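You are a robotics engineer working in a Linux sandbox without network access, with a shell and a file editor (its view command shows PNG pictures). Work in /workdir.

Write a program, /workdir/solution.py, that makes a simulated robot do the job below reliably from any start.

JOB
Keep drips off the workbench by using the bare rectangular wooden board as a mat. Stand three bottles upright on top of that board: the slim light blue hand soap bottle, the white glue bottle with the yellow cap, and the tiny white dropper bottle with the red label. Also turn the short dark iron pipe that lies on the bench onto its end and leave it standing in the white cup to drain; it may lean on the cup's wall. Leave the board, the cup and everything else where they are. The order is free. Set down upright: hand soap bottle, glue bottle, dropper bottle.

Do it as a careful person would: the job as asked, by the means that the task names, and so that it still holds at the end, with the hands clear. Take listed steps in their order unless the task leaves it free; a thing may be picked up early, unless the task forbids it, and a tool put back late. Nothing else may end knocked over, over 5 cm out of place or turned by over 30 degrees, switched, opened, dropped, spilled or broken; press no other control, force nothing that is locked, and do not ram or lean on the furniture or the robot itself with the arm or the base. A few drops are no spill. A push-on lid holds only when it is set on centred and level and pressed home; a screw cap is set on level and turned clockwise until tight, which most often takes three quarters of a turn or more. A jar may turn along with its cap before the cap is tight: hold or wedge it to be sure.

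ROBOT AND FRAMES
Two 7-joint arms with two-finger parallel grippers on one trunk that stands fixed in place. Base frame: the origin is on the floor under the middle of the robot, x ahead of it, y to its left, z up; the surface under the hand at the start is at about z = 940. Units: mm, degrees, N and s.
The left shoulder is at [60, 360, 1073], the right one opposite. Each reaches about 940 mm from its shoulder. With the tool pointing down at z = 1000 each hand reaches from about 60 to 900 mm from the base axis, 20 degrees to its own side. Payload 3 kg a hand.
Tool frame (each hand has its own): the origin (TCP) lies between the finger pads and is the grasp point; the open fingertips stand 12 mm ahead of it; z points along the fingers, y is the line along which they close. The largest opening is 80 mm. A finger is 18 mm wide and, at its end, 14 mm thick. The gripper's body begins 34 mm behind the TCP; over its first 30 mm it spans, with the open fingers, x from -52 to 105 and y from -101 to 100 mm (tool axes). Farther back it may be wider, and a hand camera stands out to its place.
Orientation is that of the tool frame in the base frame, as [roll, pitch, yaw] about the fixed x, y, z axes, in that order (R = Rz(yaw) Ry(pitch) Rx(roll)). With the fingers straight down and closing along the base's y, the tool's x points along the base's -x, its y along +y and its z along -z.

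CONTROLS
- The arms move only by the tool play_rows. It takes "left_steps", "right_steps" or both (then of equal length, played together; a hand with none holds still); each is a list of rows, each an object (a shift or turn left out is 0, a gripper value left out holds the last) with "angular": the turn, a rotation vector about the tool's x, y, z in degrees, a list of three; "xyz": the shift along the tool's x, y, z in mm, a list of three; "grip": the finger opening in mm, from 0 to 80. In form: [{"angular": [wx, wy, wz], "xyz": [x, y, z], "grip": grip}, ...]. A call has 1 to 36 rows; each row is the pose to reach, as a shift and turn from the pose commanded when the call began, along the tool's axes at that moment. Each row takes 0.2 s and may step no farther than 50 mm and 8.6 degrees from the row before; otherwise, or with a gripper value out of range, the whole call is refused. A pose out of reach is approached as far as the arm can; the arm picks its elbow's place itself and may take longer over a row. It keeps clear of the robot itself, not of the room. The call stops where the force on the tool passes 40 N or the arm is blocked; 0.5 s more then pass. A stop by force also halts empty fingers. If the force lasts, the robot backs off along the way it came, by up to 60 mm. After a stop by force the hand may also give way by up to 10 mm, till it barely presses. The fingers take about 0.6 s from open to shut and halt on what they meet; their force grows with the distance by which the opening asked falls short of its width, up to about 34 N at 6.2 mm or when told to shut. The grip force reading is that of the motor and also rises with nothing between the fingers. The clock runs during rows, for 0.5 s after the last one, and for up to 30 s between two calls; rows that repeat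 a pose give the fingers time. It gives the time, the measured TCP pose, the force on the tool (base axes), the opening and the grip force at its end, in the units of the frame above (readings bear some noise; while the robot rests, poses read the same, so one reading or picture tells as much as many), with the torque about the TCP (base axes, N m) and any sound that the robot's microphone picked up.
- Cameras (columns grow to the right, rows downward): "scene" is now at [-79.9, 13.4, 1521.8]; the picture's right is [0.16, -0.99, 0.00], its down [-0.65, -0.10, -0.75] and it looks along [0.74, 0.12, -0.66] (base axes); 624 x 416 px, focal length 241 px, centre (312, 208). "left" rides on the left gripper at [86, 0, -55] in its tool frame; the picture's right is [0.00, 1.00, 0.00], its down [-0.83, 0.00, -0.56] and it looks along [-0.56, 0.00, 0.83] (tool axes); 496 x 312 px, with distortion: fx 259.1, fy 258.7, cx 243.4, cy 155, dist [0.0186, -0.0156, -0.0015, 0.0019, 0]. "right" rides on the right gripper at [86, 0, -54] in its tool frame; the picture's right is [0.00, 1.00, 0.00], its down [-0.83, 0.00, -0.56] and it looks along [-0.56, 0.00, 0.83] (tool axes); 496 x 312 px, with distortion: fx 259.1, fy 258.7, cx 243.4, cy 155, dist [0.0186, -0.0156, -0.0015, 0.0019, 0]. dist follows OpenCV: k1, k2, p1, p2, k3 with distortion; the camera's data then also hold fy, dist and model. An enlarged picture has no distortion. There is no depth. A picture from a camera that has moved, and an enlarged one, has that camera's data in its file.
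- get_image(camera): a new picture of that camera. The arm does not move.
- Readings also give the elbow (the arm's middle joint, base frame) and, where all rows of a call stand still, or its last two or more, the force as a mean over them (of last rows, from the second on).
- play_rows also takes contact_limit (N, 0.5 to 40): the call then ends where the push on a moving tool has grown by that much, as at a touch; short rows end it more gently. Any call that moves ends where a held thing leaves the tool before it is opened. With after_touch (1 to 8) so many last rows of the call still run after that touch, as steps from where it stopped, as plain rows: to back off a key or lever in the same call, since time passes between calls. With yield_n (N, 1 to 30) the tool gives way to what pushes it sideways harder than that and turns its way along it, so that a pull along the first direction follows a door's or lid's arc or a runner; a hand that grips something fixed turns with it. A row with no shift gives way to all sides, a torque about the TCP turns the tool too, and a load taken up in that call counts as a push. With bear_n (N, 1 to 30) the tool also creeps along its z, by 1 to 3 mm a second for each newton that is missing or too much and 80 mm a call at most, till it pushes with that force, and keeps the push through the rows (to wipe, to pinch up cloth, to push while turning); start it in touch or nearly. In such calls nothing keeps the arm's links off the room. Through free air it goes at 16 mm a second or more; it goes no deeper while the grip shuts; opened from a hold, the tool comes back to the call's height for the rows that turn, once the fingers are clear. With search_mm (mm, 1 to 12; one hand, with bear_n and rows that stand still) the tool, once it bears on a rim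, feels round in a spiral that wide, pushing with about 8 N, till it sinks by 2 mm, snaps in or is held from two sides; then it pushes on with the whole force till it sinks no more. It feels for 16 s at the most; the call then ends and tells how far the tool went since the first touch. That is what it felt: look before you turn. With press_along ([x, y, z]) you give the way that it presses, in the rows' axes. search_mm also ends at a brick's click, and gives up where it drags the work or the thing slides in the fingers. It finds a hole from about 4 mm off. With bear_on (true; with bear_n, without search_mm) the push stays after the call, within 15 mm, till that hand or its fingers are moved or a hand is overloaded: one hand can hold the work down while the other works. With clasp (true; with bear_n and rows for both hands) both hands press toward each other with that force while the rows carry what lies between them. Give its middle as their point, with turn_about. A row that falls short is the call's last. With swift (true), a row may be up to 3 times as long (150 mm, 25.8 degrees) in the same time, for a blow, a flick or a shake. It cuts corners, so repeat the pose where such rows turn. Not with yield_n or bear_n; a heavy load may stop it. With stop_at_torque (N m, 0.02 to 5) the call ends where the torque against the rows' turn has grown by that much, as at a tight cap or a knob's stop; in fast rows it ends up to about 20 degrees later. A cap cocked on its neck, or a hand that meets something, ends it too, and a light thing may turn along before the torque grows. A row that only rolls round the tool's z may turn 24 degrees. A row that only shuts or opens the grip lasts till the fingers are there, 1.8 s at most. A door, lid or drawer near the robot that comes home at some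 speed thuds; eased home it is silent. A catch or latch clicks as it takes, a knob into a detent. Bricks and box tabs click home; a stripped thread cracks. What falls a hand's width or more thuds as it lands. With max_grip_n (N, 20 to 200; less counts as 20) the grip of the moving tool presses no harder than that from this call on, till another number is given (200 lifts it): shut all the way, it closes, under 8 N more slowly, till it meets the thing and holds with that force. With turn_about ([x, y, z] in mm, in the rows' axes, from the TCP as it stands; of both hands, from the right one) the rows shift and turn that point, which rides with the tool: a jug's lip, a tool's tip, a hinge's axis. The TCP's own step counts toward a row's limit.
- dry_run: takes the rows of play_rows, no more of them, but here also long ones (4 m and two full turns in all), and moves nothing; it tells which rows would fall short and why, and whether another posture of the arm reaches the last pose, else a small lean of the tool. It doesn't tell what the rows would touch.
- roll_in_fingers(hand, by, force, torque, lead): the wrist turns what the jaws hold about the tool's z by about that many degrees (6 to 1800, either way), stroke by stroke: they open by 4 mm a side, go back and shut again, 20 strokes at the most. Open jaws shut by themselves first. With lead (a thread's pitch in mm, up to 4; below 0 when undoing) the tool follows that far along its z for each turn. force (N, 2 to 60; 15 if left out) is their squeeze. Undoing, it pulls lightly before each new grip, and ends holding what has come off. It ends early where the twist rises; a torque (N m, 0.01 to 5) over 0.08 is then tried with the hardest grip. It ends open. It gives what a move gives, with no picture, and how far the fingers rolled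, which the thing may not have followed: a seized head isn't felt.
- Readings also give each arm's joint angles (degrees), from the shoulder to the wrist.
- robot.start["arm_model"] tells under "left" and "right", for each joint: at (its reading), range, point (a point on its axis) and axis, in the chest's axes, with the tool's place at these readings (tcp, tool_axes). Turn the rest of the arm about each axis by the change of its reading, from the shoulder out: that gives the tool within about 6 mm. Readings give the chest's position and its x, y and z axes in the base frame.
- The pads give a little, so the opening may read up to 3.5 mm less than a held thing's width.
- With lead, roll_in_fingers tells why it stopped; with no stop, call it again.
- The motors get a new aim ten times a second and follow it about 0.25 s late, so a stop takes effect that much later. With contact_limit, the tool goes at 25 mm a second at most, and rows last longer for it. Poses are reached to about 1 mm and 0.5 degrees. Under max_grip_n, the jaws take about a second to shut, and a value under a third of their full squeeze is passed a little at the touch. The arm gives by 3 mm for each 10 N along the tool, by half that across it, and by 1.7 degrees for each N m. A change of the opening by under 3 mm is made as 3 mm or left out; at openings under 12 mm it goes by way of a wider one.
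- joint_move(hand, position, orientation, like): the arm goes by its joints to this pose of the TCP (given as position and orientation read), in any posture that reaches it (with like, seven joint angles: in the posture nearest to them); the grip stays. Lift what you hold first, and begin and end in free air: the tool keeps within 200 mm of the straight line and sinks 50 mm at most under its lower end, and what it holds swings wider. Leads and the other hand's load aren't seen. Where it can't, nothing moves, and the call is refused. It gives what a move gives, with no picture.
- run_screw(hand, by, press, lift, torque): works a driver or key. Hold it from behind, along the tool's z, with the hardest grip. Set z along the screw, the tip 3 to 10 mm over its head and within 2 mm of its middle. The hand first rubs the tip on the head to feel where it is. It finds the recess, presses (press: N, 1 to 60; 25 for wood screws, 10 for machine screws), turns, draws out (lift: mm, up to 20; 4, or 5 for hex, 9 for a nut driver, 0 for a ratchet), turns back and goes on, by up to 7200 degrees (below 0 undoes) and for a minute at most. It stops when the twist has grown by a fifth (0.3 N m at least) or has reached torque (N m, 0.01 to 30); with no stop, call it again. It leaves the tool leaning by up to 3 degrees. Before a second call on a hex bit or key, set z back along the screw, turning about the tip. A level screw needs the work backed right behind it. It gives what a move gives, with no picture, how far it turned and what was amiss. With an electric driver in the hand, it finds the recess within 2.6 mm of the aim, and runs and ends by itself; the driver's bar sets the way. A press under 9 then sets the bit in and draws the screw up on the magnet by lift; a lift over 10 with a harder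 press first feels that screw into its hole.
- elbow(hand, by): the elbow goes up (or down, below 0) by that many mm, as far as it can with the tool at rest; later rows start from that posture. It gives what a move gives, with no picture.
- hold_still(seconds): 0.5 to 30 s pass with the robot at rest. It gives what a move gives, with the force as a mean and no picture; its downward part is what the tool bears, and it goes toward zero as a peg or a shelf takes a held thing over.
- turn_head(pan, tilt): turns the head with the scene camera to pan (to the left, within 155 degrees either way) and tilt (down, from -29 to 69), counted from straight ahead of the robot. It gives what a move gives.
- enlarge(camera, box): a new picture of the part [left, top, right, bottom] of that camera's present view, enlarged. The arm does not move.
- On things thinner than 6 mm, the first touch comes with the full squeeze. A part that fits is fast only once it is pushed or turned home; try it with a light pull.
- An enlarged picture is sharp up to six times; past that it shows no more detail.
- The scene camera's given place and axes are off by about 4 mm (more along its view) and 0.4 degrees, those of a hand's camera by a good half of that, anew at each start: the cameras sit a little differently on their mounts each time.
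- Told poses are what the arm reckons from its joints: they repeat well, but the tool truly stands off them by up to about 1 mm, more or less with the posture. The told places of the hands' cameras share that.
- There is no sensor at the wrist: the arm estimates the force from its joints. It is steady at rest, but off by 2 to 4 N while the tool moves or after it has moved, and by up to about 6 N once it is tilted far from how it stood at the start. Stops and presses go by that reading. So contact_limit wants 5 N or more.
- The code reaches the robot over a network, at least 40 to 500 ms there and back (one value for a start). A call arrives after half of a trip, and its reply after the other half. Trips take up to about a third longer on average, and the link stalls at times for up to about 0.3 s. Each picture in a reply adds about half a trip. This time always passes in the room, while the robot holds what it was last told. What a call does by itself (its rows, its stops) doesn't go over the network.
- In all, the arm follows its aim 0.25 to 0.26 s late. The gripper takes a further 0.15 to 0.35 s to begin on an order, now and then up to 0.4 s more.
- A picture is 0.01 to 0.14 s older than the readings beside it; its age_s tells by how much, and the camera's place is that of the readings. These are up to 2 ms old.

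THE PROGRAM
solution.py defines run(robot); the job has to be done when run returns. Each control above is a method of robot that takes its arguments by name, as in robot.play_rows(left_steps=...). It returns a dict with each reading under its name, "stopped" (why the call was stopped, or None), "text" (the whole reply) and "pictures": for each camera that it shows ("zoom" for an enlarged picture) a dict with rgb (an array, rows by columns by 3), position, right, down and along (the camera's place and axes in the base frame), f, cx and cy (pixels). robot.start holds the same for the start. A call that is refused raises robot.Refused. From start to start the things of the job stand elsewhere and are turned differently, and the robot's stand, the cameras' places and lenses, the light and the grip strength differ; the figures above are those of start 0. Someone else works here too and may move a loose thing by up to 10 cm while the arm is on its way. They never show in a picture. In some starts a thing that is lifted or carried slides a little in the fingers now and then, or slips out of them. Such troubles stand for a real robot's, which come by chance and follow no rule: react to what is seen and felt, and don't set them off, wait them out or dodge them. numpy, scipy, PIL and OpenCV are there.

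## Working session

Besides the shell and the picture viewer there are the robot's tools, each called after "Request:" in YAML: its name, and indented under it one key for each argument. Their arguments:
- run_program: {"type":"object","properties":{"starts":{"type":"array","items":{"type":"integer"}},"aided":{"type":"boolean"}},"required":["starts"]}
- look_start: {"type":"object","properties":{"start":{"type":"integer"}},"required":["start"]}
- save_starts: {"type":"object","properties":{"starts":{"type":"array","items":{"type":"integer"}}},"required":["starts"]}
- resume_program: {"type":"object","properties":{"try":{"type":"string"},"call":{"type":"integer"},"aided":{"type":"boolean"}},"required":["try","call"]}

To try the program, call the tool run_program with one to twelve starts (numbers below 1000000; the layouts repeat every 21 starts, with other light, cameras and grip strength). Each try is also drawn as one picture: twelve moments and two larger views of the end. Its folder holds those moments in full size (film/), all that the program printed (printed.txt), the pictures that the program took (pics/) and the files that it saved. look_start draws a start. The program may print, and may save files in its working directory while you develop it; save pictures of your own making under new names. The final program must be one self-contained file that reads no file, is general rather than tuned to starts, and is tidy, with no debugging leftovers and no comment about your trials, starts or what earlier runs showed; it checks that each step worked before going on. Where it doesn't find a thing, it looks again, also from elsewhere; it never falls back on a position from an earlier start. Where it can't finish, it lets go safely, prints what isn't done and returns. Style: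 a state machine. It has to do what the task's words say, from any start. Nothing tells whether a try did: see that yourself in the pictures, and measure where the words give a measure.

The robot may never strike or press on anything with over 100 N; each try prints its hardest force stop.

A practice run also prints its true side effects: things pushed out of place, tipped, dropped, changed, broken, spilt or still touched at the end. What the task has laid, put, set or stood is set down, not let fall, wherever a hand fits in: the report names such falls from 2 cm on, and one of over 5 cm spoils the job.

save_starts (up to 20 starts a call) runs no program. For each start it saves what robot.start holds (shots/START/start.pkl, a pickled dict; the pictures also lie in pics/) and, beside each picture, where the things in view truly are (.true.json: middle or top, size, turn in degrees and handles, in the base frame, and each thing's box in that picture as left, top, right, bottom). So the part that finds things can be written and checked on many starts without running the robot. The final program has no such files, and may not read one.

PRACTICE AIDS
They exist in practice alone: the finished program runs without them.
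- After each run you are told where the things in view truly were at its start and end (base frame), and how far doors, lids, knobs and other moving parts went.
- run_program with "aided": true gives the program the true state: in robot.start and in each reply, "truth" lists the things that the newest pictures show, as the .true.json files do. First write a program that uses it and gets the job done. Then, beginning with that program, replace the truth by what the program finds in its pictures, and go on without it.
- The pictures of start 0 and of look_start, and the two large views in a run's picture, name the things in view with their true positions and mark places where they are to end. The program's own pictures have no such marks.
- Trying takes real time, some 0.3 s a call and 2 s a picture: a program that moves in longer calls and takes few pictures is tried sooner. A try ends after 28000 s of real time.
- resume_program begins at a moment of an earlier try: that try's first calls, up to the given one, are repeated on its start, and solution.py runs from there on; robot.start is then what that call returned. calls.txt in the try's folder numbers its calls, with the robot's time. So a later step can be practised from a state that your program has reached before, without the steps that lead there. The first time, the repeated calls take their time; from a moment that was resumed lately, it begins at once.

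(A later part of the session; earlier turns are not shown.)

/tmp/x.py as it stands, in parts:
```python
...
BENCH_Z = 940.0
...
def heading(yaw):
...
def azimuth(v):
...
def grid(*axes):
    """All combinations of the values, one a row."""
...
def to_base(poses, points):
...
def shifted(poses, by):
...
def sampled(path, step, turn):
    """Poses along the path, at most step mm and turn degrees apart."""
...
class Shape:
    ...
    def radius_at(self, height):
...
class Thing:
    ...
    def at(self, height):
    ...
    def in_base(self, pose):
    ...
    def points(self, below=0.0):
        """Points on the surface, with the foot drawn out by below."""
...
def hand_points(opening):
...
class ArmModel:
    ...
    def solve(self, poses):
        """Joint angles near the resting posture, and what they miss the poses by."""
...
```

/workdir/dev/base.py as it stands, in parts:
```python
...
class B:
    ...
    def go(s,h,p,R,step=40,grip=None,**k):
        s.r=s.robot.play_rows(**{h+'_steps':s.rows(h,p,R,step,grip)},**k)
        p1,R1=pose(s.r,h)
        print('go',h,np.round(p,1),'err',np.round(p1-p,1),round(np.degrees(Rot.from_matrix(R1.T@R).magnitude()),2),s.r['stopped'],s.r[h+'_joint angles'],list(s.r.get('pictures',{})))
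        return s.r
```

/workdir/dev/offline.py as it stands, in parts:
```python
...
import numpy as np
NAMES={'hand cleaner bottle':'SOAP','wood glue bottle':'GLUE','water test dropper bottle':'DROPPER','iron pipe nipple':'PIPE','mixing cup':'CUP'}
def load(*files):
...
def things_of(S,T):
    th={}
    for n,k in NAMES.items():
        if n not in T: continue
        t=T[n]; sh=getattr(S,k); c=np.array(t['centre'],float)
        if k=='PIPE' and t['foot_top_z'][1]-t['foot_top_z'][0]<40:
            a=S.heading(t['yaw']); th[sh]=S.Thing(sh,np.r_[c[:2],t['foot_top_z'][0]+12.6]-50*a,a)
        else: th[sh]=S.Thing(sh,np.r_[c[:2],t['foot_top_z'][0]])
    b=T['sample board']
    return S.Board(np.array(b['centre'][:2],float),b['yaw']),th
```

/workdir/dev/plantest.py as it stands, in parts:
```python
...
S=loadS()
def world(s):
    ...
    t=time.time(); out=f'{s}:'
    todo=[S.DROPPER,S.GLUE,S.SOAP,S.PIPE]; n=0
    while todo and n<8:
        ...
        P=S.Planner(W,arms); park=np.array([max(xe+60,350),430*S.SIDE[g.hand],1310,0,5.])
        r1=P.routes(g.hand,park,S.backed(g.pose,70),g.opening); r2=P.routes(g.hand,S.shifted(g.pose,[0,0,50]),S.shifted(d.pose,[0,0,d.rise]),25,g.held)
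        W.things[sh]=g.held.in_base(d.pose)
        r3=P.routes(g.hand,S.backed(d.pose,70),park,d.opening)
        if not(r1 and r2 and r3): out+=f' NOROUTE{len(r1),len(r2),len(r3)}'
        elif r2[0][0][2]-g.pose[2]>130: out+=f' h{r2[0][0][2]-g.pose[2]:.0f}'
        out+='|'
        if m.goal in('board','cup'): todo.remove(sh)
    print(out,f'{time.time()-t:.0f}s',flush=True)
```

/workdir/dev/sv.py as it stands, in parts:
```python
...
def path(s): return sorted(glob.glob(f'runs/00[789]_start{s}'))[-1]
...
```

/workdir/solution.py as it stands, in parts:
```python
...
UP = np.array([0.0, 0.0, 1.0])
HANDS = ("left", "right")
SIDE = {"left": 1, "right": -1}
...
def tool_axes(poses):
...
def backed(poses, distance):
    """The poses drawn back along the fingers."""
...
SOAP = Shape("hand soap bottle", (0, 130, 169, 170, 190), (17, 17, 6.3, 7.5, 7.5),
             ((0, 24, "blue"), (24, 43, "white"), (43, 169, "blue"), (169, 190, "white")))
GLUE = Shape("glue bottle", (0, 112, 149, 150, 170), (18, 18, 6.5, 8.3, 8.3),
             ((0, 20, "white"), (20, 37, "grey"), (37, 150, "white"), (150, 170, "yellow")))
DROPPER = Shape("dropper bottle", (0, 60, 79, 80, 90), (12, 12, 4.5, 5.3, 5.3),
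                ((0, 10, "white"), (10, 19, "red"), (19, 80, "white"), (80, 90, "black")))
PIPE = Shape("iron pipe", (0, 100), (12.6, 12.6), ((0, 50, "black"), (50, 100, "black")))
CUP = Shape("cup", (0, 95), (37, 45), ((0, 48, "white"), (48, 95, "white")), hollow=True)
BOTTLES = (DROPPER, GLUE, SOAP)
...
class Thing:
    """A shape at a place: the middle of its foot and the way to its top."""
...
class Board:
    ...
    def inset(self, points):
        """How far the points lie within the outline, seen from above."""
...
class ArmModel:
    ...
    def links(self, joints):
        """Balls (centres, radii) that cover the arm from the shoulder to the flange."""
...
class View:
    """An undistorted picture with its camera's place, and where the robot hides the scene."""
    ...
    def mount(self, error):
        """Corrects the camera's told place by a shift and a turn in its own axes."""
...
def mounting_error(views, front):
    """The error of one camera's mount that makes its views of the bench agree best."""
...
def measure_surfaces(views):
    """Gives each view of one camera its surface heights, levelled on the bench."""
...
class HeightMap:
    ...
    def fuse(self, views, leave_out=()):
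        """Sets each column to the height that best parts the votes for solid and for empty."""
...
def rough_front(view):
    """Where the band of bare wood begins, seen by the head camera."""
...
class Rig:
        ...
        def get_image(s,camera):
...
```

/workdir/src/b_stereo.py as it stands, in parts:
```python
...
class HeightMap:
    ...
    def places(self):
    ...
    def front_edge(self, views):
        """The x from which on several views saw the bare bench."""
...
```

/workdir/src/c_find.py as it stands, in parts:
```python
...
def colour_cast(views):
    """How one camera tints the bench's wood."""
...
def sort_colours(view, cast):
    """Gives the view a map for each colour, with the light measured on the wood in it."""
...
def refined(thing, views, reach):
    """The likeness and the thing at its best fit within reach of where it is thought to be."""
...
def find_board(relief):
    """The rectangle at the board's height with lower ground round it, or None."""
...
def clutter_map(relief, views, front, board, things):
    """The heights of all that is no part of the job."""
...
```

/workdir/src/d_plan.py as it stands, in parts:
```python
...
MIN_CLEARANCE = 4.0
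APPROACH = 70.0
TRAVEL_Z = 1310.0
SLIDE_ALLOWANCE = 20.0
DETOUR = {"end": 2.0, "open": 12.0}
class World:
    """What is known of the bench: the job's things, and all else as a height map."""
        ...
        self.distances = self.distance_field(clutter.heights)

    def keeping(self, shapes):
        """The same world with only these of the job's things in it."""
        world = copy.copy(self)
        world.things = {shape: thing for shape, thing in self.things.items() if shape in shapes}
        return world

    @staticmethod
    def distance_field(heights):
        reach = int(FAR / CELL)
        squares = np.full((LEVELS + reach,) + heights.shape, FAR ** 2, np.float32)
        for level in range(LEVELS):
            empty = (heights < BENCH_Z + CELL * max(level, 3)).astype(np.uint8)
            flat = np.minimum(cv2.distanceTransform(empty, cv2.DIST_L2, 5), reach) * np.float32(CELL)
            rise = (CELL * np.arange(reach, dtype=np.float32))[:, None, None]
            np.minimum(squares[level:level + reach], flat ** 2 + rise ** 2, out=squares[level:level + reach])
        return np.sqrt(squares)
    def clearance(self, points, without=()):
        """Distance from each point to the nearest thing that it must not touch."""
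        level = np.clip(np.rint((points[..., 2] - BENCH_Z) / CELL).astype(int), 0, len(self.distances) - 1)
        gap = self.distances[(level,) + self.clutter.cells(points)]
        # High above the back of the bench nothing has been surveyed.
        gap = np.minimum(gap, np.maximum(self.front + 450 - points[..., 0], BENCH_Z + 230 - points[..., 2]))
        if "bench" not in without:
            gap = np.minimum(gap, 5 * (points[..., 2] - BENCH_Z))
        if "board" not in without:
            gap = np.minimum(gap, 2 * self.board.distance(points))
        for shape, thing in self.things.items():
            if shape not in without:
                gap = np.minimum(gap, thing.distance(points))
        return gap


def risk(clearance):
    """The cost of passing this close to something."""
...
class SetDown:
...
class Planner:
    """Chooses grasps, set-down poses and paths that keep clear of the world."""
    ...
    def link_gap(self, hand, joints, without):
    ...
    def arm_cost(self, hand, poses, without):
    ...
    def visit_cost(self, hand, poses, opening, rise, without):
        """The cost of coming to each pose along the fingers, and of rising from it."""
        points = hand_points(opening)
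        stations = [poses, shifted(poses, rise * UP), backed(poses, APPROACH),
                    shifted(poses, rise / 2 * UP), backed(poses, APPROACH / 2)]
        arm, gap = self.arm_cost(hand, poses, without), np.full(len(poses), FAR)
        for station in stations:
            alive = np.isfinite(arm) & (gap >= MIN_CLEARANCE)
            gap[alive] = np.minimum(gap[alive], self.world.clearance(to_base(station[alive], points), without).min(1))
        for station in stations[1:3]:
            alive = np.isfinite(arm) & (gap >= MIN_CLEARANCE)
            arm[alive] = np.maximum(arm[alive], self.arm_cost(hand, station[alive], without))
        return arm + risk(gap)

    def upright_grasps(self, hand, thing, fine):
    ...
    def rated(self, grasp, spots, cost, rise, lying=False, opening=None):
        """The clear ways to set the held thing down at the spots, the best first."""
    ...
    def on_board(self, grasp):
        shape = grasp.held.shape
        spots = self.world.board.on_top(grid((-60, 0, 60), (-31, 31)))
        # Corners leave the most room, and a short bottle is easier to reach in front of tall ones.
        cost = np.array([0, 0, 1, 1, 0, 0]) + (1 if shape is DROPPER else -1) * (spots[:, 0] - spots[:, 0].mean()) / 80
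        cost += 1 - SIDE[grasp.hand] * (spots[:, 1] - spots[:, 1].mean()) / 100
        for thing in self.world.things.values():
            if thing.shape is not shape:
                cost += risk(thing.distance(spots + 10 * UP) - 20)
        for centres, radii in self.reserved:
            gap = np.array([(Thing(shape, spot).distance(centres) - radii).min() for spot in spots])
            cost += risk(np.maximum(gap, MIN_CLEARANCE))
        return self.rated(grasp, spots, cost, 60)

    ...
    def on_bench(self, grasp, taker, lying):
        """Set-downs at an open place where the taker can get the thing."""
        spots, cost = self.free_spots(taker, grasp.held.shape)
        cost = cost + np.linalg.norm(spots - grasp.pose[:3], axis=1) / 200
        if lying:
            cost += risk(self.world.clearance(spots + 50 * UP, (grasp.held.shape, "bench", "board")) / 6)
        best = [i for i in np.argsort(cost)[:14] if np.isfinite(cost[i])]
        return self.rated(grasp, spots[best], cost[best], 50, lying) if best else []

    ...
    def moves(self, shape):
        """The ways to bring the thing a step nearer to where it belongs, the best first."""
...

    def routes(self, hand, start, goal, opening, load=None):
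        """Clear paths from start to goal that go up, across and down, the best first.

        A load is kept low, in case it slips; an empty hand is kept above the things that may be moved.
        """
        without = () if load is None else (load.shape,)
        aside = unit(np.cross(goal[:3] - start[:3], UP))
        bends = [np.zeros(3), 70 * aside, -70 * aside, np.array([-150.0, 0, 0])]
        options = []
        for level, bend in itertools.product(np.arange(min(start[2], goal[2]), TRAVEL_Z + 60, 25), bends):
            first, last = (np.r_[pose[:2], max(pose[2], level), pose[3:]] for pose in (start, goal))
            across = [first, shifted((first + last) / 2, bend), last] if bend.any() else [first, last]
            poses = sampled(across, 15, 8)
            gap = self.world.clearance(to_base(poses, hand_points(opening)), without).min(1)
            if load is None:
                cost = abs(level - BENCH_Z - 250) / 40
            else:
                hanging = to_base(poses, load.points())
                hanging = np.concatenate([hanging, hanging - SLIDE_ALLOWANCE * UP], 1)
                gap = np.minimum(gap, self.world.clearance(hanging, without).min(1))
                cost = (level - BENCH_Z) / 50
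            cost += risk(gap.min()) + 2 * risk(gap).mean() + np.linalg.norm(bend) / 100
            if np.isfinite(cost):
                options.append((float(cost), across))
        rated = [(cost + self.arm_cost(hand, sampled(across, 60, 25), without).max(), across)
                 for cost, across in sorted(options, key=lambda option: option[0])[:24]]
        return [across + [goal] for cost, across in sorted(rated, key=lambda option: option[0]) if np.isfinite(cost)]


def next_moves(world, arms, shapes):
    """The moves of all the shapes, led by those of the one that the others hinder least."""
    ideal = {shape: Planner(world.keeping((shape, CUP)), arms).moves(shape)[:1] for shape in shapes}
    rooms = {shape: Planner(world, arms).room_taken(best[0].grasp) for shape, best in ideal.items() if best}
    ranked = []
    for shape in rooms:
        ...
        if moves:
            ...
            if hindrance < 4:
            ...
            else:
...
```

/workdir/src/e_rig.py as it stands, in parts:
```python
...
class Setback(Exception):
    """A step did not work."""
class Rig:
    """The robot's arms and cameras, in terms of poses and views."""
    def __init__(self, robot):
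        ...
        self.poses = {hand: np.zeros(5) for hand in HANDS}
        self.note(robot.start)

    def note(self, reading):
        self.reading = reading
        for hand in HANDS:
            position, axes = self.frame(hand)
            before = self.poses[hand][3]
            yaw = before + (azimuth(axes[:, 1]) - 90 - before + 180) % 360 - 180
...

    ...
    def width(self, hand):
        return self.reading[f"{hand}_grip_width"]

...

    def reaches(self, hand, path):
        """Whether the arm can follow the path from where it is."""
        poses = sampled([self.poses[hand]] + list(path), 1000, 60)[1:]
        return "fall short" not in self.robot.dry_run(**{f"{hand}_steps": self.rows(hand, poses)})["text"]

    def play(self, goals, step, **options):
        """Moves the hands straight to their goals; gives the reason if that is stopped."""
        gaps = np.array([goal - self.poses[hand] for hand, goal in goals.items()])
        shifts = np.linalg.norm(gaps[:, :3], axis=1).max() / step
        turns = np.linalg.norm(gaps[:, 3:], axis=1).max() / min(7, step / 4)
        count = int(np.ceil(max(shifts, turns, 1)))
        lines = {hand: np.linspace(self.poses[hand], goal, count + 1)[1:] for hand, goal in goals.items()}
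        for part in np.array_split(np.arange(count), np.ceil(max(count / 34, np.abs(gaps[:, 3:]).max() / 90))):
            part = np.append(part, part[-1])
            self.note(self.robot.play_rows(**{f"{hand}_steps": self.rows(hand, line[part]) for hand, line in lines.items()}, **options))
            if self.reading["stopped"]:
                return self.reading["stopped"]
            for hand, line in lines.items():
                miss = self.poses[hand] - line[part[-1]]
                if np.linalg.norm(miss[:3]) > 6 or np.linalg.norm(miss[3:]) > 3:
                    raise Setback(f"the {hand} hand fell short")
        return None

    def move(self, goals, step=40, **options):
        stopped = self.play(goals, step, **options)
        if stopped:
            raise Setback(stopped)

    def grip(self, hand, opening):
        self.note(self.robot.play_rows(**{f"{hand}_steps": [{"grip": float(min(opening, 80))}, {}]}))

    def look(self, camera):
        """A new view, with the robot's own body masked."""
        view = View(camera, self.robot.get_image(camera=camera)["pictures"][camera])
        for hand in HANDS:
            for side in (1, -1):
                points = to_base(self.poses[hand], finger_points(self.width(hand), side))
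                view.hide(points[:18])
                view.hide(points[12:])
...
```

```bash
cd /workdir; sed -i 's/self.front + 450 - points/self.front + 510 - points/' src/d_plan.py; cat > dev/t1.py <<'E'
import sys; sys.path.insert(0,'dev')
from plantest import *
np.set_printoptions(precision=0,suppress=True,linewidth=200)
def dbg(s,sh,pre=()):
    W,arms,xe=world(s)
    for x in pre:
        m=S.Planner(W,arms).moves(x)[0]; W.things[x]=m.grasp.held.in_base(m.down.pose)
    P=S.Planner(W,arms); m=P.moves(sh)[0]; g,d=m.grasp,m.down
    a,b=S.shifted(g.pose,[0,0,50]),S.shifted(d.pose,[0,0,d.rise]); print(s,sh.name,g.hand,a,b)
    for lev in (0,50,100,150):
        z=max(a[2],b[2])+lev; p=S.sampled([np.r_[a[:2],z,a[3:]],np.r_[b[:2],z,b[3:]]],60,25)
        j,miss=arms[g.hand].solve(p)
        print(z,'hand',W.clearance(S.to_base(p,S.hand_points(25)),(sh,)).min(1),'load',W.clearance(S.to_base(p,g.held.points())-20*S.UP,(sh,)).min(1),'miss',miss,'link',P.link_gap(g.hand,j,(sh,)))
dbg(7,S.GLUE); dbg(10,S.DROPPER); dbg(15,S.PIPE,(S.DROPPER,S.GLUE,S.SOAP,S.PIPE)); dbg(9,S.PIPE,(S.GLUE,S.SOAP,S.DROPPER)); dbg(4,S.SOAP,(S.DROPPER,S.GLUE));dbg(4,S.GLUE)
E
python3 dev/t1.py
```

```text
7 glue bottle right [ 674. -437. 1137.  -15.    0.] [ 722.  -87. 1185.  -15.   -0.]
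1185.0 hand [100. 100. 100. 100. 100. 100. 100.] load [12. 25.  0.  0. 32. 80. 79.] miss [0. 0. 0. 0. 0. 0. 0.] link [25. 25. 25. 25. 25. 25. 25.]
1235.0 hand [100. 100. 100. 100. 100. 100. 100.] load [20. 41. 33. 33. 46. 96. 95.] miss [0. 0. 0. 0. 0. 0. 9.] link [25. 25. 25. 25. 25. 25. 25.]
1285.0 hand [100. 100. 100. 100. 100. 100. 100.] load [ 65.  79.  83.  83.  89. 100. 100.] miss [ 0.  0.  0.  0.  0. 13. 33.] link [25. 25. 25. 25. 25. 25. 25.]
1335.0 hand [100. 100. 100. 100. 100. 100. 100.] load [100. 100. 100. 100. 100. 100. 100.] miss [ 0.  0.  0.  9. 23. 39. 58.] link [25. 25. 25. 25. 25. 25. 25.]
10 dropper bottle left [ 850.  101. 1070.  -15.   20.] [ 585.  141. 1118.  -15.   20.]
1118.0 hand [ 12.  24.  40.  78. 100. 100.] load [32. 39. 79. 78. 80. 80.] miss [0. 0. 0. 0. 0. 0.] link [25. 25. 25. 25. 25. 25.]
1168.0 hand [ 28.  66.  81. 100. 100. 100.] load [ 36.  59.  92. 100. 100. 100.] miss [6. 0. 0. 0. 0. 0.] link [25. 25. 25. 25. 25. 25.]
1218.0 hand [ 43.  86. 100. 100. 100. 100.] load [ 36.  88. 100. 100. 100. 100.] miss [24.  0.  0.  0.  0.  0.] link [25. 25. 25. 25. 25. 25.]
1268.0 hand [ 88. 100. 100. 100. 100. 100.] load [ 36.  88. 100. 100. 100. 100.] miss [44.  1.  0.  0.  0.  0.] link [25. 25. 25. 25. 25. 25.]
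15 iron pipe right [ 627.  200. 1079.   45.   10.] [ 604. -262. 1163.   45.   10.]
1163.0 hand [100.  66.  31.  33.  45.  17.  27.  70. 100.] load [100. 100.  58.  12.  34.  21.  17.  19.  36.] miss [10.  0.  0.  0.  0.  0.  0.  0.  0.] link [25. 25. 25. 25. 25. 25. 25. 25. 25.]
1213.0 hand [100.  97.  77.  65.  67.  55.  61.  89. 100.] load [100. 100.  68.  38.  50.  25.  22.  67.  74.] miss [26.  0.  0.  0.  0.  0.  0.  0.  0.] link [25. 25. 25. 25. 25. 25. 25. 25. 25.]
1263.0 hand [100. 100. 100. 100. 100. 100. 100. 100. 100.] load [100. 100. 100.  71.  67.  31.  28.  73. 100.] miss [48. 16.  0.  0.  0.  0.  0.  0.  0.] link [25. 25. 25. 25. 25. 25. 25. 25. 25.]
1313.0 hand [100. 100. 100. 100. 100. 100. 100. 100. 100.] load [100. 100. 100.  80.  76.  64.  62.  92. 100.] miss [71. 40. 13.  0.  0.  0.  0.  0.  0.] link [25. 25. 25. 25. 25. 25. 25. 25. 25.]
9 iron pipe left [ 760.  189. 1007.   60.  -35.] [ 674. -318. 1060.  -30.   55.]
1060.0 hand [52. 43.  4.  0.  0.  0.  0.  0. 16. 60.] load [ 94.  42.   2.   0.   8.   0.   0.  39. 100.  99.] miss [0. 0. 0. 0. 0. 0. 0. 0. 0. 0.] link [ 25.  25.  25. -14.   6.  -3.   7.  25.  25.  25.]
1110.0 hand [68. 54. 12.  0.  0.  0.  0.  0. 26. 69.] load [ 94.  42.   2.   0.  21.   0.   1.  55. 100.  99.] miss [0. 0. 1. 0. 0. 0. 0. 0. 0. 0.] link [25. 25. 25. 25. 25. 25. 25. 25. 25. 25.]
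1160.0 hand [82. 92. 41.  5. 12. 15.  5. 29. 34. 80.] load [100.  46.   2.   0.  28.   0.   2.  55. 100. 100.] miss [11. 18. 20. 18. 13.  3.  0.  0.  0.  0.] link [25. 25. 25. 25. 25. 25. 25. 25. 25. 25.]
1210.0 hand [100. 100.  53.  31.  35.  50.  48.  72.  77. 100.] load [100.  52.  12.   0.  33.   1.  11.  64. 100. 100.] miss [26. 36. 38. 34. 30. 23. 14.  3.  0.  5.] link [25. 25. 25. 25. 25. 25. 25. 25. 25. 25.]
4 hand soap bottle left [ 931.  373. 1157.  -45.   55.] [ 716.   59. 1205.  -30.   55.]
1205.0 hand [ 26.  18.  20.  45.  71. 100. 100.  97.] load [ 4.  0. 12. 44. 64. 38. 48. 35.] miss [0. 0. 0. 0. 0. 0. 0. 0.] link [25. 25. 25. 25. 25. 25. 25. 25.]
1255.0 hand [ 70.  64.  65.  77.  97. 100. 100. 100.] load [ 4.  0. 12. 44. 72. 59. 65. 41.] miss [17.  0.  0.  0.  0.  0.  0.  0.] link [25. 25. 25. 25. 25. 25. 25. 25.]
1305.0 hand [ 78. 100. 100. 100. 100. 100. 100. 100.] load [ 10.   0.  12.  44.  72. 100.  99.  65.] miss [36.  0.  0.  0.  0.  0.  0.  0.] link [25. 25. 25. 25. 25. 25. 25. 25.]
1355.0 hand [ 78. 100. 100. 100. 100. 100. 100. 100.] load [ 16.   0.  12.  44.  72. 100. 100.  98.] miss [53. 19.  0.  0.  0.  0.  0.  0.] link [25. 25. 25. 25. 25. 25. 25. 25.]
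4 glue bottle right [ 940.  -89. 1137.  180.  -60.] [ 740.  -61. 1185.  150.  -60.]
1185.0 hand [ 25.  41.  71. 100. 100.] load [ 8.  0.  0. 12. 63.] miss [0. 0. 0. 0. 0.] link [25. 25. 25. 25. 25.]
1235.0 hand [ 67.  76. 100. 100. 100.] load [ 8. 41. 42. 46. 78.] miss [11.  0.  0.  0.  0.] link [25. 25. 25. 25. 25.]
1285.0 hand [100. 100. 100. 100. 100.] load [  9.  56.  89.  92. 100.] miss [24.  0.  0.  0.  0.] link [25. 25. 25. 25. 25.]
1335.0 hand [100. 100. 100. 100. 100.] load [ 57.  79. 100. 100. 100.] miss [44. 10.  0.  0.  0.] link [25. 25. 25. 25. 25.]
```

```bash
cd /workdir; python3 - <<'E'
p='src/d_plan.py'; s=open(p).read()
a=s.index('    def routes('); b=s.index('def next_moves')
s=s[:a]+'''    def passing_cost(self, hand, poses, opening, load, ends):
        """The cost of passing through each pose; where a path ends, it may be tight.

        A load is kept low and over the bench, in case it slips; an empty hand is kept above the loose things.
        """
        points, without = hand_points(opening)[::2], ()
        cost = np.maximum(BENCH_Z + 250 - poses[:, 2], 0) / 100
        if load is not None:
            points, without = np.concatenate([points, load.points(SLIDE_ALLOWANCE)]), (load.shape,)
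            middles = to_base(poses, load.middle[None])[:, 0]
            cost = (middles[:, 2] - BENCH_Z) / 30 + np.maximum(self.world.front + 70 - middles[:, 0], 0) / 20
        world = self.world.merged(without)
        gap = np.concatenate([world.clearance(to_base(part, points)).min(1) for part in np.array_split(poses, 20)])
        cost += risk(np.where(ends, np.maximum(gap, MIN_CLEARANCE), gap))
        clear = np.isfinite(cost)
        cost[clear] += self.arm_cost(hand, poses[clear], without) / 2
        return cost

    def route(self, hand, start, goal, opening, load=None):
        """The poses from above start to above goal on the cheapest way through a lattice of detours, or None."""
        line = sampled([start, (start + goal) / 2, goal], 20, 8)
        aside = heading(azimuth(goal - start) + 90)
        sideways, levels = np.arange(-200, 201, 20.0), np.arange(min(start[2], goal[2]), TRAVEL_Z + 30, 20)
        middle = len(sideways) // 2
        station, offset, level = grid(np.arange(len(line)), sideways, levels).T
        poses = shifted(line[station.astype(int)], offset[:, None] * aside)
        poses[:, 2] = level
        steps_to_end = np.minimum(station, len(line) - 1 - station)
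        for end, pose in ((0, start), (len(line) - 1, goal)):
            poses[station == end, 2] = np.maximum(level[station == end], pose[2])
        usable = np.abs(offset) <= 20 * steps_to_end
        costs = np.full(len(poses), np.inf)
        costs[usable] = self.passing_cost(hand, poses[usable], opening, load, steps_to_end[usable] == 0)
        costs, poses = costs.reshape(len(line), len(sideways), -1), poses.reshape(len(line), len(sideways), -1, 5)
        for end, pose in ((0, start), (-1, goal)):
            costs[end, middle] += np.where(levels > pose[2] - 20, np.abs(levels - pose[2]) / 100, np.inf)
        steps = grid((-1, 0, 1), (-1, 0, 1)).astype(int)
        total, choices = costs[0], []
        for cost in costs[1:]:
            padded = np.pad(total, 1, constant_values=np.inf)
            options = np.array([np.roll(padded, -step, (0, 1))[1:-1, 1:-1] + 0.5 * np.linalg.norm(step) for step in steps])
            total = options.min(0) + cost
            choices.append(options.argmin(0))
        if np.isinf(total[middle]).all():
            return None
        nodes = [np.array([middle, total[middle].argmin()])]
        for choice in choices[::-1]:
            nodes.insert(0, nodes[0] + steps[choice[tuple(nodes[0])]])
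        return [layer[tuple(node)] for layer, node in zip(poses, nodes)]


'''+s[b:]
s=s.replace('''    @staticmethod
    def distance_field''','''    def merged(self, without):
        """The same world with the job's things, but for these, raised into the height map: quicker to search."""
        xy, heights = self.clutter.places(), self.clutter.heights
        for thing in (thing for shape, thing in self.things.items() if shape not in without):
            for height in np.linspace(0, thing.shape.length, 20):
                centre, radius = thing.at(height), thing.shape.radius_at(height)
                top = centre[2] + radius * np.hypot(*thing.axis[:2]) + 2
                heights = np.where(np.linalg.norm(xy - centre[:2], axis=-1) < radius + 2, np.maximum(heights, top), heights)
        return World(HeightMap(self.clutter.origin, heights), self.front, self.board, {})

    @staticmethod
    def distance_field''')
s=s.replace("SLIDE_ALLOWANCE = 20.0","SLIDE_ALLOWANCE = 12.0")
s=s.replace("return arm + risk(gap)\n","return arm + risk(gap) + np.abs(poses[:, 3]) / 250\n")
open(p,'w').write(s)
p='dev/plantest.py'; s=open(p).read()
s=s.replace("todo=[S.DROPPER,S.GLUE,S.SOAP,S.PIPE]","todo=[S.PIPE,S.DROPPER,S.GLUE,S.SOAP]").replace("P.routes(","P.route(").replace("[0,0,50]","[0,0,20]")
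s=s.replace("NOROUTE{len(r1),len(r2),len(r3)}","NOROUTE{bool(r1),bool(r2),bool(r3)}").replace("elif r2[0][0][2]-g.pose[2]>130: out+=f' h{r2[0][0][2]-g.pose[2]:.0f}'","else: out+=f' h{max(g.held.in_base(p).points()[:,2].min() for p in r2)-940:.0f}'")
open(p,'w').write(s)
E
export OMP_NUM_THREADS=1 OPENBLAS_NUM_THREADS=1; (timeout 570 python3 dev/plantest.py 4 10 12 20 0 2 6 8 14 16 18 > /tmp/a.txt &  timeout 570 python3 dev/plantest.py 1 7 9 13 15 17 19 3 5 11 >/tmp/b.txt; wait); echo; sort -n /tmp/a.txt /tmp/b.txt
```

```text
0: iron>end l 9+7 y59 t-40>50 h50| iron>cup r 2+9 y60 t10>10 h140| drop>board l 2+1 y0 t0>-0 h98| glue>board r 2+2 y-0 t0>-0 h98| hand>board l 5+5 y0 t40>40 h98| 41s
1: drop>board l 2+1 y-30 t0>-0 h98| iron>end l 13+5 y-96 t-45>45 h50| iron>cup r 1+9 y15 t0>0 h140| glue>board r 2+1 y-15 t0>-0 h98| hand>board l 3+4 y0 t10>10 h98| 91s
2: iron>end l 9+4 y-117 t-45>45 h50| iron>cup r 1+9 y-0 t0>0 h140| drop>board l 2+1 y0 t10>10 h98| glue>board r 2+2 y-0 t10>10 h98| hand>board l 2+3 y0 t20>20 h98| 39s
3: iron>end l 9+5 y87 t-45>45 h50| iron>cup r 1+9 y-0 t0>0 h140| drop>board l 2+1 y0 t10>10 h98| glue>board r 2+1 y-0 t10>10 h98| hand>board l 4+3 y15 t20>20 h98| 38s
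4: iron>end l 10+7 y42 t25>-65 h76| iron>cup r 2+9 y-30 t0>0 h140| drop>board l 2+1 y0 t0>-0 h98| glue>board r 13+3 y180 t-60>-60 h140| hand>board l 22+3 y-45 t55>55 h98| 50s
5: iron>end l 9+8 y-157 t-45>45 h50| iron>cup r 2+9 y-75 t0>0 h140| drop>board l 2+1 y0 t10>10 h98| glue>board r 2+2 y-0 t20>20 h98| hand>board l 3+3 y0 t30>30 h98| 38s
6: iron>end r 11+5 y202 t-45>45 h60| iron>cup r 1+9 y-0 t0>-0 h140| drop>board l 2+2 y0 t0>-0 h98| glue>board r 2+2 y-0 t0>-0 h98| hand>board l 2+3 y0 t20>20 h98| 57s
7: iron>end l 9+6 y-150 t-45>45 h57| iron>cup r 1+9 y-0 t10>10 h140| drop>board l 8+1 y-15 t10>10 h98| glue>board r 2+1 y-0 t0>-0 h98| hand>board l 2+3 y0 t10>10 h98| 34s
8: iron>end l 10+5 y-46 t30>-60 h50| iron>cup r 1+9 y-0 t0>-0 h140| glue>board r 2+1 y-0 t0>-0 h98| hand>board l 2+2 y0 t10>10 h98| drop>board l 3+4 y0 t30>30 h98| 38s
9: iron>end l 10+6 y-120 t-35>55 h78| iron>cup r 1+9 y-0 t0>0 h140| glue>board r 2+2 y-0 t10>10 h98| hand>board l 3+4 y0 t30>30 h98| drop>board l 5+5 y-45 t50>50 h98| 31s
10: iron>end l 9+6 y64 t-35>55 h77| iron>cup r 1+9 y-0 t0>0 h140| drop>board l 12+1 y-15 t20>20 h98| glue>board r 3+1 y-0 t20>20 h98| hand>board l 2+3 y0 t10>10 h98| 48s
11: iron>end l 9+6 y-2 t30>-60 h50| iron>cup r 2+9 y-0 t10>10 h140| drop>board l 2+1 y0 t0>-0 h98| glue>board r 2+2 y-0 t20>20 h98| hand>board l 8+4 y0 t40>40 h98| 34s
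12: drop>board l 5+2 y-30 t-10>-10 h98| glue>board r 6+3 y-60 t0>-0 h98| hand>board l 2+11 y0 t-10>-10 h98| iron>end l 17+6 y29 t10>-80 h60| iron>cup r 1+10 y-0 t-10>-10 h140| 136s
13: drop>board l 3+2 y-30 t10>10 h98| glue>board r 9+2 y150 t-60>-60 h140| hand>board l 2+5 y0 t0>-0 h98| iron>end l 13+7 y-5 t15>-75 h50| iron>cup r 2+9 y45 t10>10 h140| 105s
14: iron>end l 9+5 y-12 t30>-60 h50| iron>cup r 1+9 y-15 t0>-0 h140| drop>board l 2+1 y0 t0>-0 h98| glue>board r 2+1 y-0 t0>-0 h100| hand>board l 4+3 y0 t40>40 h98| 39s
15: iron>end l 8+5 y-65 t-45>45 h50| iron>cup r 2+9 y45 t10>10 h140| drop>board l 3+2 y-30 t20>20 h98| glue>board r 3+2 y-0 t0>-0 h98| hand>board l 3+3 y-30 t30>30 h98| 38s
16: iron>end l 9+5 y-92 t-45>45 h50| iron>cup r 2+9 y-0 t10>10 h140| drop>board l 2+1 y15 t0>-0 h98| glue>board r 2+1 y-0 t0>-0 h98| hand>board l 3+5 y0 t30>30 h98| 42s
17: drop>board l 2+1 y0 t0>-0 h98| glue>board r 3+1 y-0 t20>20 h98| hand>board l 2+5 y0 t20>20 h98| iron>end l 12+8 y-17 t15>-75 h227| iron>cup r 1+9 y15 t0>0 h140| 76s
18: iron>end l 10+5 y-16 t30>-60 h50| iron>cup r 1+9 y-0 t0>0 h140| drop>board l 2+2 y-15 t0>-0 h98| glue>board r 3+2 y-0 t20>20 h98| hand>board l 2+3 y0 t20>20 h98| 42s
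19: drop>board l 2+1 y-60 t0>-0 h98| glue>board r 2+1 y-0 t0>-0 h98| hand>board l 2+4 y0 t0>-0 h98| iron>end l 18+5 y-59 t25>-65 h120| iron>cup r 1+9 y-0 t0>-0 h140| 52s
20: iron>end l 9+5 y-28 t30>-60 h50| iron>cup r 1+9 y-0 t10>10 h140| glue>board r 2+1 y-0 t10>10 h98| hand>board l 3+2 y0 t30>30 h98| drop>board l 6+6 y-45 t40>40 h180| 33s
```

```bash
cd /workdir; python3 - <<'E'
p='src/e_rig.py'; s=open(p).read()
a=s.index('    def reaches('); b=s.index('    def grip(')
s=s[:a]+'''    def reaches(self, hand, path):
        """Whether the arm can go through these poses from where it is."""
        return "fall short" not in self.robot.dry_run(**{f"{hand}_steps": self.rows(hand, np.array(path))})["text"]

    def play(self, lines, **options):
        """Plays the poses of each hand, one a row; gives the reason if that is stopped."""
        count = len(next(iter(lines.values())))
        turned = np.cumsum(np.max([np.linalg.norm(np.diff(line[:, 3:], axis=0, prepend=line[:1, 3:]), axis=1)
                                   for line in lines.values()], 0))
        call = np.floor(np.arange(count) / 35 + turned / 120)
        for number in np.unique(call):
            part = np.flatnonzero(call == number)
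            part = np.append(part, part[-1])
            self.note(self.robot.play_rows(**{f"{hand}_steps": self.rows(hand, line[part]) for hand, line in lines.items()}, **options))
            if self.reading["stopped"]:
                return self.reading["stopped"]
            for hand, line in lines.items():
                miss = self.poses[hand] - line[part[-1]]
                if np.linalg.norm(miss[:3]) > 5 or np.linalg.norm(miss[3:]) > 2:
                    raise Setback(f"the {hand} hand fell short")
        return None

    def follow(self, hand, path, step=40.0, **options):
        stopped = self.play({hand: sampled([self.poses[hand]] + list(path), step, 6)[1:]}, **options)
        if stopped:
            raise Setback(stopped)

    def move_both(self, goals):
        count = max(len(sampled([self.poses[hand], goals[hand]], 40, 6)) for hand in HANDS)
        stopped = self.play({hand: np.linspace(self.poses[hand], goals[hand], count)[1:] for hand in HANDS})
        if stopped:
            raise Setback(stopped)

    def touch(self, hand, goal):
        """Creeps toward the goal; tells whether something was met before it."""
        return bool(self.play({hand: sampled([self.poses[hand], goal], 2.5, 1)[1:]}, contact_limit=5))

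'''+s[b:]
s=s.replace('''        self.note(robot.start)
''','''        self.mounts = {hand: np.zeros(6) for hand in HANDS}
        self.note(robot.start)
''').replace('''        for hand in HANDS:
            for side in (1, -1):
                points = to_base(''','''        for hand in HANDS:
            for side in (1, -1):
                points = to_base(''').replace('''        view = View(camera, self.robot.get_image(camera=camera)["pictures"][camera])
''','''        view = View(camera, self.robot.get_image(camera=camera)["pictures"][camera])
        view.mount(self.mounts[camera])
''')
open(p,'w').write(s)
p='src/d_plan.py'; s=open(p).read()
s=s.replace("return self.rated(grasp, spots, cost, 60)","return self.rated(grasp, spots, cost, 40)").replace("cost[best], 50, lying)","cost[best], 40, lying)")
open(p,'w').write(s)
p='src/c_find.py'; s=open(p).read()
s+='''def find_things(views, relief, board):
    return {}


def read_bench(views, near):
    """The world as a survey shows it, or None without the board."""
    relief = HeightMap(np.array([near, -700.0]), np.zeros((170, 350), np.float32))
    relief.fuse(views)
    front, board = relief.front_edge(views), find_board(relief)
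    if board is None:
        return None
    things = find_things(views, relief, board)
    return World(clutter_map(relief, views, front, board, things.values()), front, board, things)


'''
open(p,'w').write(s)
E
cat > src/f_job.py <<'E'
# ---------------------------------------------------------- the state machine

WORK = (PIPE,) + BOTTLES
MAX_SURVEYS = 24
MAX_FRUITLESS = 4
LIFT = 20.0


def is_placed(world, shape):
    thing, cup = world.things.get(shape), world.things.get(CUP)
    if thing is None or not thing.axis[2] > 0.7:
        return False
    if shape is PIPE:
        return cup is not None and np.linalg.norm(thing.foot - cup.foot) < CUP.radii[0]
    return thing.foot[2] > Board.TOP - 10 and world.board.inset(thing.foot) > shape.radius


class Job:
    """Each state is a method that does one step, checks it and returns the next state."""

    def __init__(self, robot):
        self.rig = Rig(robot)
        self.near = rough_front(View("scene", robot.start["pictures"]["scene"]))
        self.casts = {}
        self.world = None
        self.surveys = self.fruitless = 0
        self.failed_grasps = []
        self.grasp = self.down = self.goal = self.way_in = self.way_over = self.way_out = None
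        self.holding = False

    def run(self):
        state = self.calibrate
        while state is not None:
            try:
                state = state()
            except (Setback, self.rig.robot.Refused) as setback:
                print(f"{state.__name__}: {setback}")
                state = self.finish if state == self.withdraw else self.recover

    @property
    def hand(self):
        return self.grasp.hand

    @property
    def shape(self):
        return self.grasp.held.shape

    def rest_pose(self, hand):
        return np.array([max(self.near + 60, 350), SIDE[hand] * 430, TRAVEL_Z, 0, 5.0])

    def scan(self, stations):
        """Views from both hands at each station: x, a shift in y, yaw and tilt."""
        views = {hand: [] for hand in HANDS}
        for x, shift, yaw, tilt in stations:
            self.rig.move_both({hand: np.array([x, SIDE[hand] * 240 - 40 + shift, TRAVEL_Z, yaw, tilt]) for hand in HANDS})
            for hand in HANDS:
                views[hand].append(self.rig.look(hand))
        return views

    def travel(self, way, goal, step):
        for leg in (way[:1], way[1:], [goal]):
            self.rig.follow(self.hand, leg, step)

    def check_hold(self):
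        if not 8 < self.rig.width(self.hand) < 2 * self.shape.radius + 6:
            raise Setback(f"the {self.shape.name} is not in the fingers")

    def calibrate(self):
        x = min(self.near + 180, 590)
        views = self.scan([(x - 60, -60, 0, 5), (x - 60, 60, -50, 0), (x + 40, 60, 0, 20), (x - 40, 0, 0, -15),
                           (x, -60, 50, 0), (x + 40, -60, 0, 5)])
        for hand in HANDS:
            self.rig.mounts[hand] = mounting_error(views[hand], self.near + 70)
        return self.survey

    def survey(self):
        """Maps the bench and finds the things; this also checks what has been set down."""
        self.surveys += 1
        self.fruitless += 1
        self.grasp = None
        aside = (0, 45, -45, 20)[(self.fruitless - 1) % 4]
        rows = np.linspace(self.near + 60, min(self.near + 300, 660), 4)
        views = self.scan([(x, aside + shift * (-1) ** row, 0, 5) for row, x in enumerate(rows) for shift in (-100, 0, 100)])
        self.rig.move_both({hand: self.rest_pose(hand) for hand in HANDS})
        for hand in HANDS:
            measure_surfaces(views[hand])
            self.casts[hand] = colour_cast(views[hand])
            for view in views[hand]:
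                sort_colours(view, self.casts[hand])
        self.world = read_bench(views["left"] + views["right"], self.near)
        return self.choose

    def choose(self):
        if self.world is not None:
            left = [shape for shape in WORK if not is_placed(self.world, shape)]
            if not left or self.surveys >= MAX_SURVEYS:
                return self.finish
            found = [shape for shape in left if shape in self.world.things and (shape is not PIPE or CUP in self.world.things)]
            if found == left or self.fruitless > 1:
                for moves in next_moves(self.world, self.rig.arms, found):
                    if self.adopt(moves):
                        self.fruitless = 0
                        return self.approach
        return self.survey if self.fruitless < MAX_FRUITLESS else self.finish

    def adopt(self, moves):
        """Takes up the best of the moves for which there is a clear way that the arm can follow."""
        planner, shunned = Planner(self.world, self.rig.arms), list(self.failed_grasps)
        for _ in range(5):
            move = min(moves, key=lambda m: m.cost + sum(6 for pose in shunned if np.abs(pose - m.grasp.pose).max() < 16))
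            grasp, down = move.grasp, move.down
            shunned.append(grasp.pose)
            ready, lifted, above = backed(grasp.pose, APPROACH), shifted(grasp.pose, LIFT * UP), shifted(down.pose, down.rise * UP)
            way_in = planner.route(grasp.hand, self.rig.poses[grasp.hand], ready, grasp.opening)
            way_over = way_in and planner.route(grasp.hand, lifted, above, 2 * grasp.held.shape.radius, grasp.held)
            if way_over and self.rig.reaches(grasp.hand, thinned(way_in) + [ready, grasp.pose] + thinned(way_over)
                                             + [down.pose, backed(down.pose, APPROACH)]):
                self.grasp, self.down, self.goal, self.way_in, self.way_over = grasp, down, move.goal, way_in, way_over
                return True
        return False

    def approach(self):
        self.way_out = []
        self.rig.grip(self.hand, self.grasp.opening)
        self.travel(self.way_in, backed(self.grasp.pose, APPROACH), 40)
        return self.align

    def align(self):
        """Makes sure that the thing is still there, and aims at it."""
        expected = self.world.things[self.shape]
        seen = self.look_for(expected)
        self.grasp.pose[:3] += seen.middle - expected.middle
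        self.rig.follow(self.hand, [backed(self.grasp.pose, APPROACH)], 20)
        return self.take

    def look_for(self, expected):
        view = self.rig.look(self.hand)
        sort_colours(view, self.casts[self.hand])
        score, seen = refined(expected, [view], 9)
        if score < 0.3 or np.linalg.norm(seen.middle - expected.middle) > 9:
            raise Setback(f"the {expected.shape.name} is not where it was")
        return seen

    def take(self):
        self.way_out = [self.rig.poses[self.hand]]
        self.failed_grasps.append(self.grasp.pose)
        self.rig.follow(self.hand, [self.grasp.pose], 5, contact_limit=9)
        self.holding = True
        self.rig.grip(self.hand, 0)
        self.check_hold()
        self.failed_grasps.pop()
        return self.carry

    def carry(self):
        self.way_out = []
        self.rig.follow(self.hand, [shifted(self.rig.poses[self.hand], LIFT * UP)], 10)
        self.check_hold()
        self.travel(self.way_over, shifted(self.down.pose, self.down.rise * UP), 25)
        self.check_hold()
        return self.inspect

    def inspect(self):
        return self.lower

    def lower(self):
        """Lowers the thing until it rests: two touches at one height tell that it does."""
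        height = np.inf
        for _ in range(6):
            if not self.rig.touch(self.hand, shifted(self.down.pose, -8 * UP)):
                raise Setback(f"nothing bears the {self.shape.name}")
            self.check_hold()
            height, before = self.rig.poses[self.hand][2], height
            if abs(height - before) < 2:
                break
        if height > self.down.pose[2] + 35:
            raise Setback(f"something is in the way of the {self.shape.name}")
        return self.release

    def release(self):
        self.way_out = [backed(self.rig.poses[self.hand], APPROACH)]
        self.world.things[self.shape] = self.grasp.held.in_base(self.down.pose)
        self.rig.grip(self.hand, self.down.opening)
        self.holding = False
        if self.rig.width(self.hand) < self.down.opening - 5:
            raise Setback("the fingers did not open")
        return self.withdraw

    def withdraw(self):
        if self.way_out:
            self.rig.follow(self.hand, self.way_out, 15)
        rest = self.rest_pose(self.hand)
        pose = self.rig.poses[self.hand]
        way = Planner(self.world, self.rig.arms).route(self.hand, pose, rest, self.rig.width(self.hand))
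        self.travel(way or [shifted(pose, 60 * UP), rest], rest, 40)
        self.rig.grip(self.hand, 80)
        return self.survey

    def recover(self):
        """Puts back what the hand still holds, then makes way for a new survey."""
        if self.grasp is None:
            return self.survey if self.fruitless < MAX_FRUITLESS else self.finish
        if not self.holding or self.rig.width(self.hand) < 8:
            self.holding = False
            if self.way_out:
                self.rig.grip(self.hand, self.grasp.opening)
            return self.withdraw
        if self.goal == "back":
            self.rig.touch(self.hand, shifted(self.rig.poses[self.hand], -300 * UP))
            return self.release
        self.goal, self.down = "back", SetDown(self.grasp.pose, 40, self.grasp.opening, 0)
        lifted, above = shifted(self.rig.poses[self.hand], LIFT * UP), shifted(self.down.pose, self.down.rise * UP)
        self.way_over = Planner(self.world, self.rig.arms).route(self.hand, lifted, above, 2 * self.shape.radius, self.grasp.held)
        return self.carry if self.way_over else self.recover

    def finish(self):
        left = [shape.name for shape in WORK if self.world is None or not is_placed(self.world, shape)]
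        print("Not done: " + ", ".join(left) + "." if left else "Done.")
        return None


def thinned(way):
    return way[:-1:len(way) // 12 + 1] + way[-1:]


def run(robot):
    Job(robot).run()
E
cat > dev/spy.py <<'E'


# ======================= DEV ONLY
import pickle, time, traceback
_NAMES={'hand cleaner bottle':SOAP,'wood glue bottle':GLUE,'water test dropper bottle':DROPPER,'iron pipe nipple':PIPE,'mixing cup':CUP}
_T={}; _LOG=open('log.txt','w'); _REC=[]; _J=[None]; _STATE=['']
np.set_printoptions(precision=1,suppress=True,linewidth=220)
def _log(*a): print(*a,file=_LOG,flush=True)
def _thing(t):
    sh=_NAMES[t['name']]; c=np.array(t['centre'],float); lo,hi=t['foot_top_z']
    if hi-lo<2*sh.radius+12 and sh is not CUP:
        a=heading(np.float64(t['yaw'])); return Thing(sh,np.r_[c[:2],lo+sh.radius]-a*sh.length/2,a)
    return Thing(sh,np.r_[c[:2],lo])
def _see(r):
    for t in r.get('truth') or []:
        o=_T.get(t['name']); _T[t['name']]=t
        if o and 'centre' in t and np.linalg.norm(np.subtract(o['centre'],t['centre']))>3:
            j=_J[0]; held=j and j.holding and _NAMES.get(t['name']) is j.shape
            if not held: _log('   MOVED',t['name'],o['centre'],'->',t['centre'],'yaw',o.get('yaw'),t.get('yaw'),'tilt',t.get('tilt'),'in',_STATE[0],j and j.rig.poses)
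class _Spy:
    def __init__(s,robot): s.r=robot; s.start=robot.start; s.Refused=robot.Refused; s.n=0; _see(robot.start)
    def __getattr__(s,k):
        def call(**kw):
            r=getattr(s.r,k)(**kw); s.n+=1; _see(r); j=_J[0]
            if k=='dry_run' and 'fall short' in r['text']: _log('   dry',r['text'][:300])
            if k=='play_rows':
                extra=[l for l in r['text'].split('\n') if not l.startswith(('left_','right_','chest','head','t:','truth'))]
                if j.grasp:
                    h=j.hand; q=np.array(r[h+'_joint angles']); j.rig.note(r); p=j.rig.poses[h]; qm,_=j.rig.arms[h].solve(p[None])
                    d=np.linalg.norm(j.rig.arms[h].links(qm)[0]-j.rig.arms[h].links(q[None])[0],axis=2)[0]
                    _log(' ',s.n,r['t'],h[0],len(kw.get(h+'_steps',[])),p,'w',r[h+'_grip_width'],'F',r[h+'_force'],'dlink',d[[4,6,9]].round(),'gap',Planner(j.world,j.rig.arms).link_gap(h,q[None],tuple(WORK)).round(),r['stopped'] or '',[e[:150] for e in extra if 'sound' in e.lower() or 'heard' in e.lower()] or '')
                    if WATCH and _STATE[0]!='withdraw':
                        r2=s.r.get_image(camera='scene'); s.n+=1; _see(r2); r2=s.r.get_image(camera=h); s.n+=1; _see(r2)
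                        _REC.append((_STATE[0]+'*',h,r2['pictures'][h],dict(r,truth=None),dict(_T),j.shape.name))
                        if j.holding:
                            t=[t for t in _T.values() if _NAMES.get(t['name']) is j.shape][0]
                            _log('     in hand: off',(np.array(t['centre'])-j.grasp.held.in_base(p).middle)@tool_axes(p),'tilt',t['tilt'],'fresh' if any(x['name']==t['name'] for x in r2['truth']) else '')
            if k=='get_image': _REC.append((_STATE[0],kw['camera'],r['pictures'][kw['camera']],dict(j.rig.reading,truth=None,pictures=None),dict(_T),j.surveys))
            return r
        return call
def _wrap(name):
    f=getattr(Job,name)
    def g(self):
        _STATE[0]=name; t=time.time(); _log(name,self.rig.robot.n)
        try: out=f(self)
        except Setback as e: _log('   SETBACK',e); raise
        if name=='survey' and self.world:
            W=self.world; b=_T.get('sample board')
            _log('   front',W.front,'board',W.board.centre,W.board.yaw,b and (b['centre'],b['yaw']))
            for n,sh in _NAMES.items():
                t0=_T.get(n); th=W.things.get(sh)
                _log('   ',sh.name,None if th is None else (th.middle,th.axis.round(2)),'| true',t0 and (t0['centre'],t0['yaw'],t0['tilt']))
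        if name=='choose' and self.grasp: _log('   ',self.shape.name,self.goal,self.hand,'grasp',self.grasp.pose,round(self.grasp.cost),'down',self.down.pose,round(self.down.cost),f'{time.time()-t:.0f}s')
        return out
    g.__name__=name; setattr(Job,name,g)
for _n in 'calibrate survey choose approach align take carry inspect lower release withdraw recover finish'.split(): _wrap(_n)
if TRUTH:
    def find_things(views,relief,board): return {_NAMES[n]:_thing(t) for n,t in _T.items() if n in _NAMES}
    def _look_for(self,expected):
        self.rig.look(self.hand)
        seen=[_thing(t) for t in _T.values() if _NAMES.get(t['name']) is expected.shape][0]
        if np.linalg.norm(seen.middle-expected.middle)>9: raise Setback('moved')
        return seen
    Job.look_for=_look_for
def run(robot):
    j=Job(_Spy(robot)); _J[0]=j
    try: j.run()
    except Exception: traceback.print_exc(); _log(traceback.format_exc())
    pickle.dump(dict(rec=_REC,start=robot.start,near=j.near,mounts=j.rig.mounts,casts=j.casts),open('rec.pkl','wb'))
E
cat > dev/build.sh <<'E'
#!/bin/bash
# usage: build.sh [final | spy TRUTH WATCH]
cd /workdir; cat src/[a-z]_*.py > solution.py
if [ "$1" = spy ]; then printf '\nTRUTH=%s; WATCH=%s\n' $2 $3 >> solution.py; cat dev/spy.py >> solution.py; fi
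python3 -c "import ast;ast.parse(open('solution.py').read())"; wc -l solution.py
E
chmod +x dev/build.sh; dev/build.sh spy True True
```

```text
1413 solution.py
```

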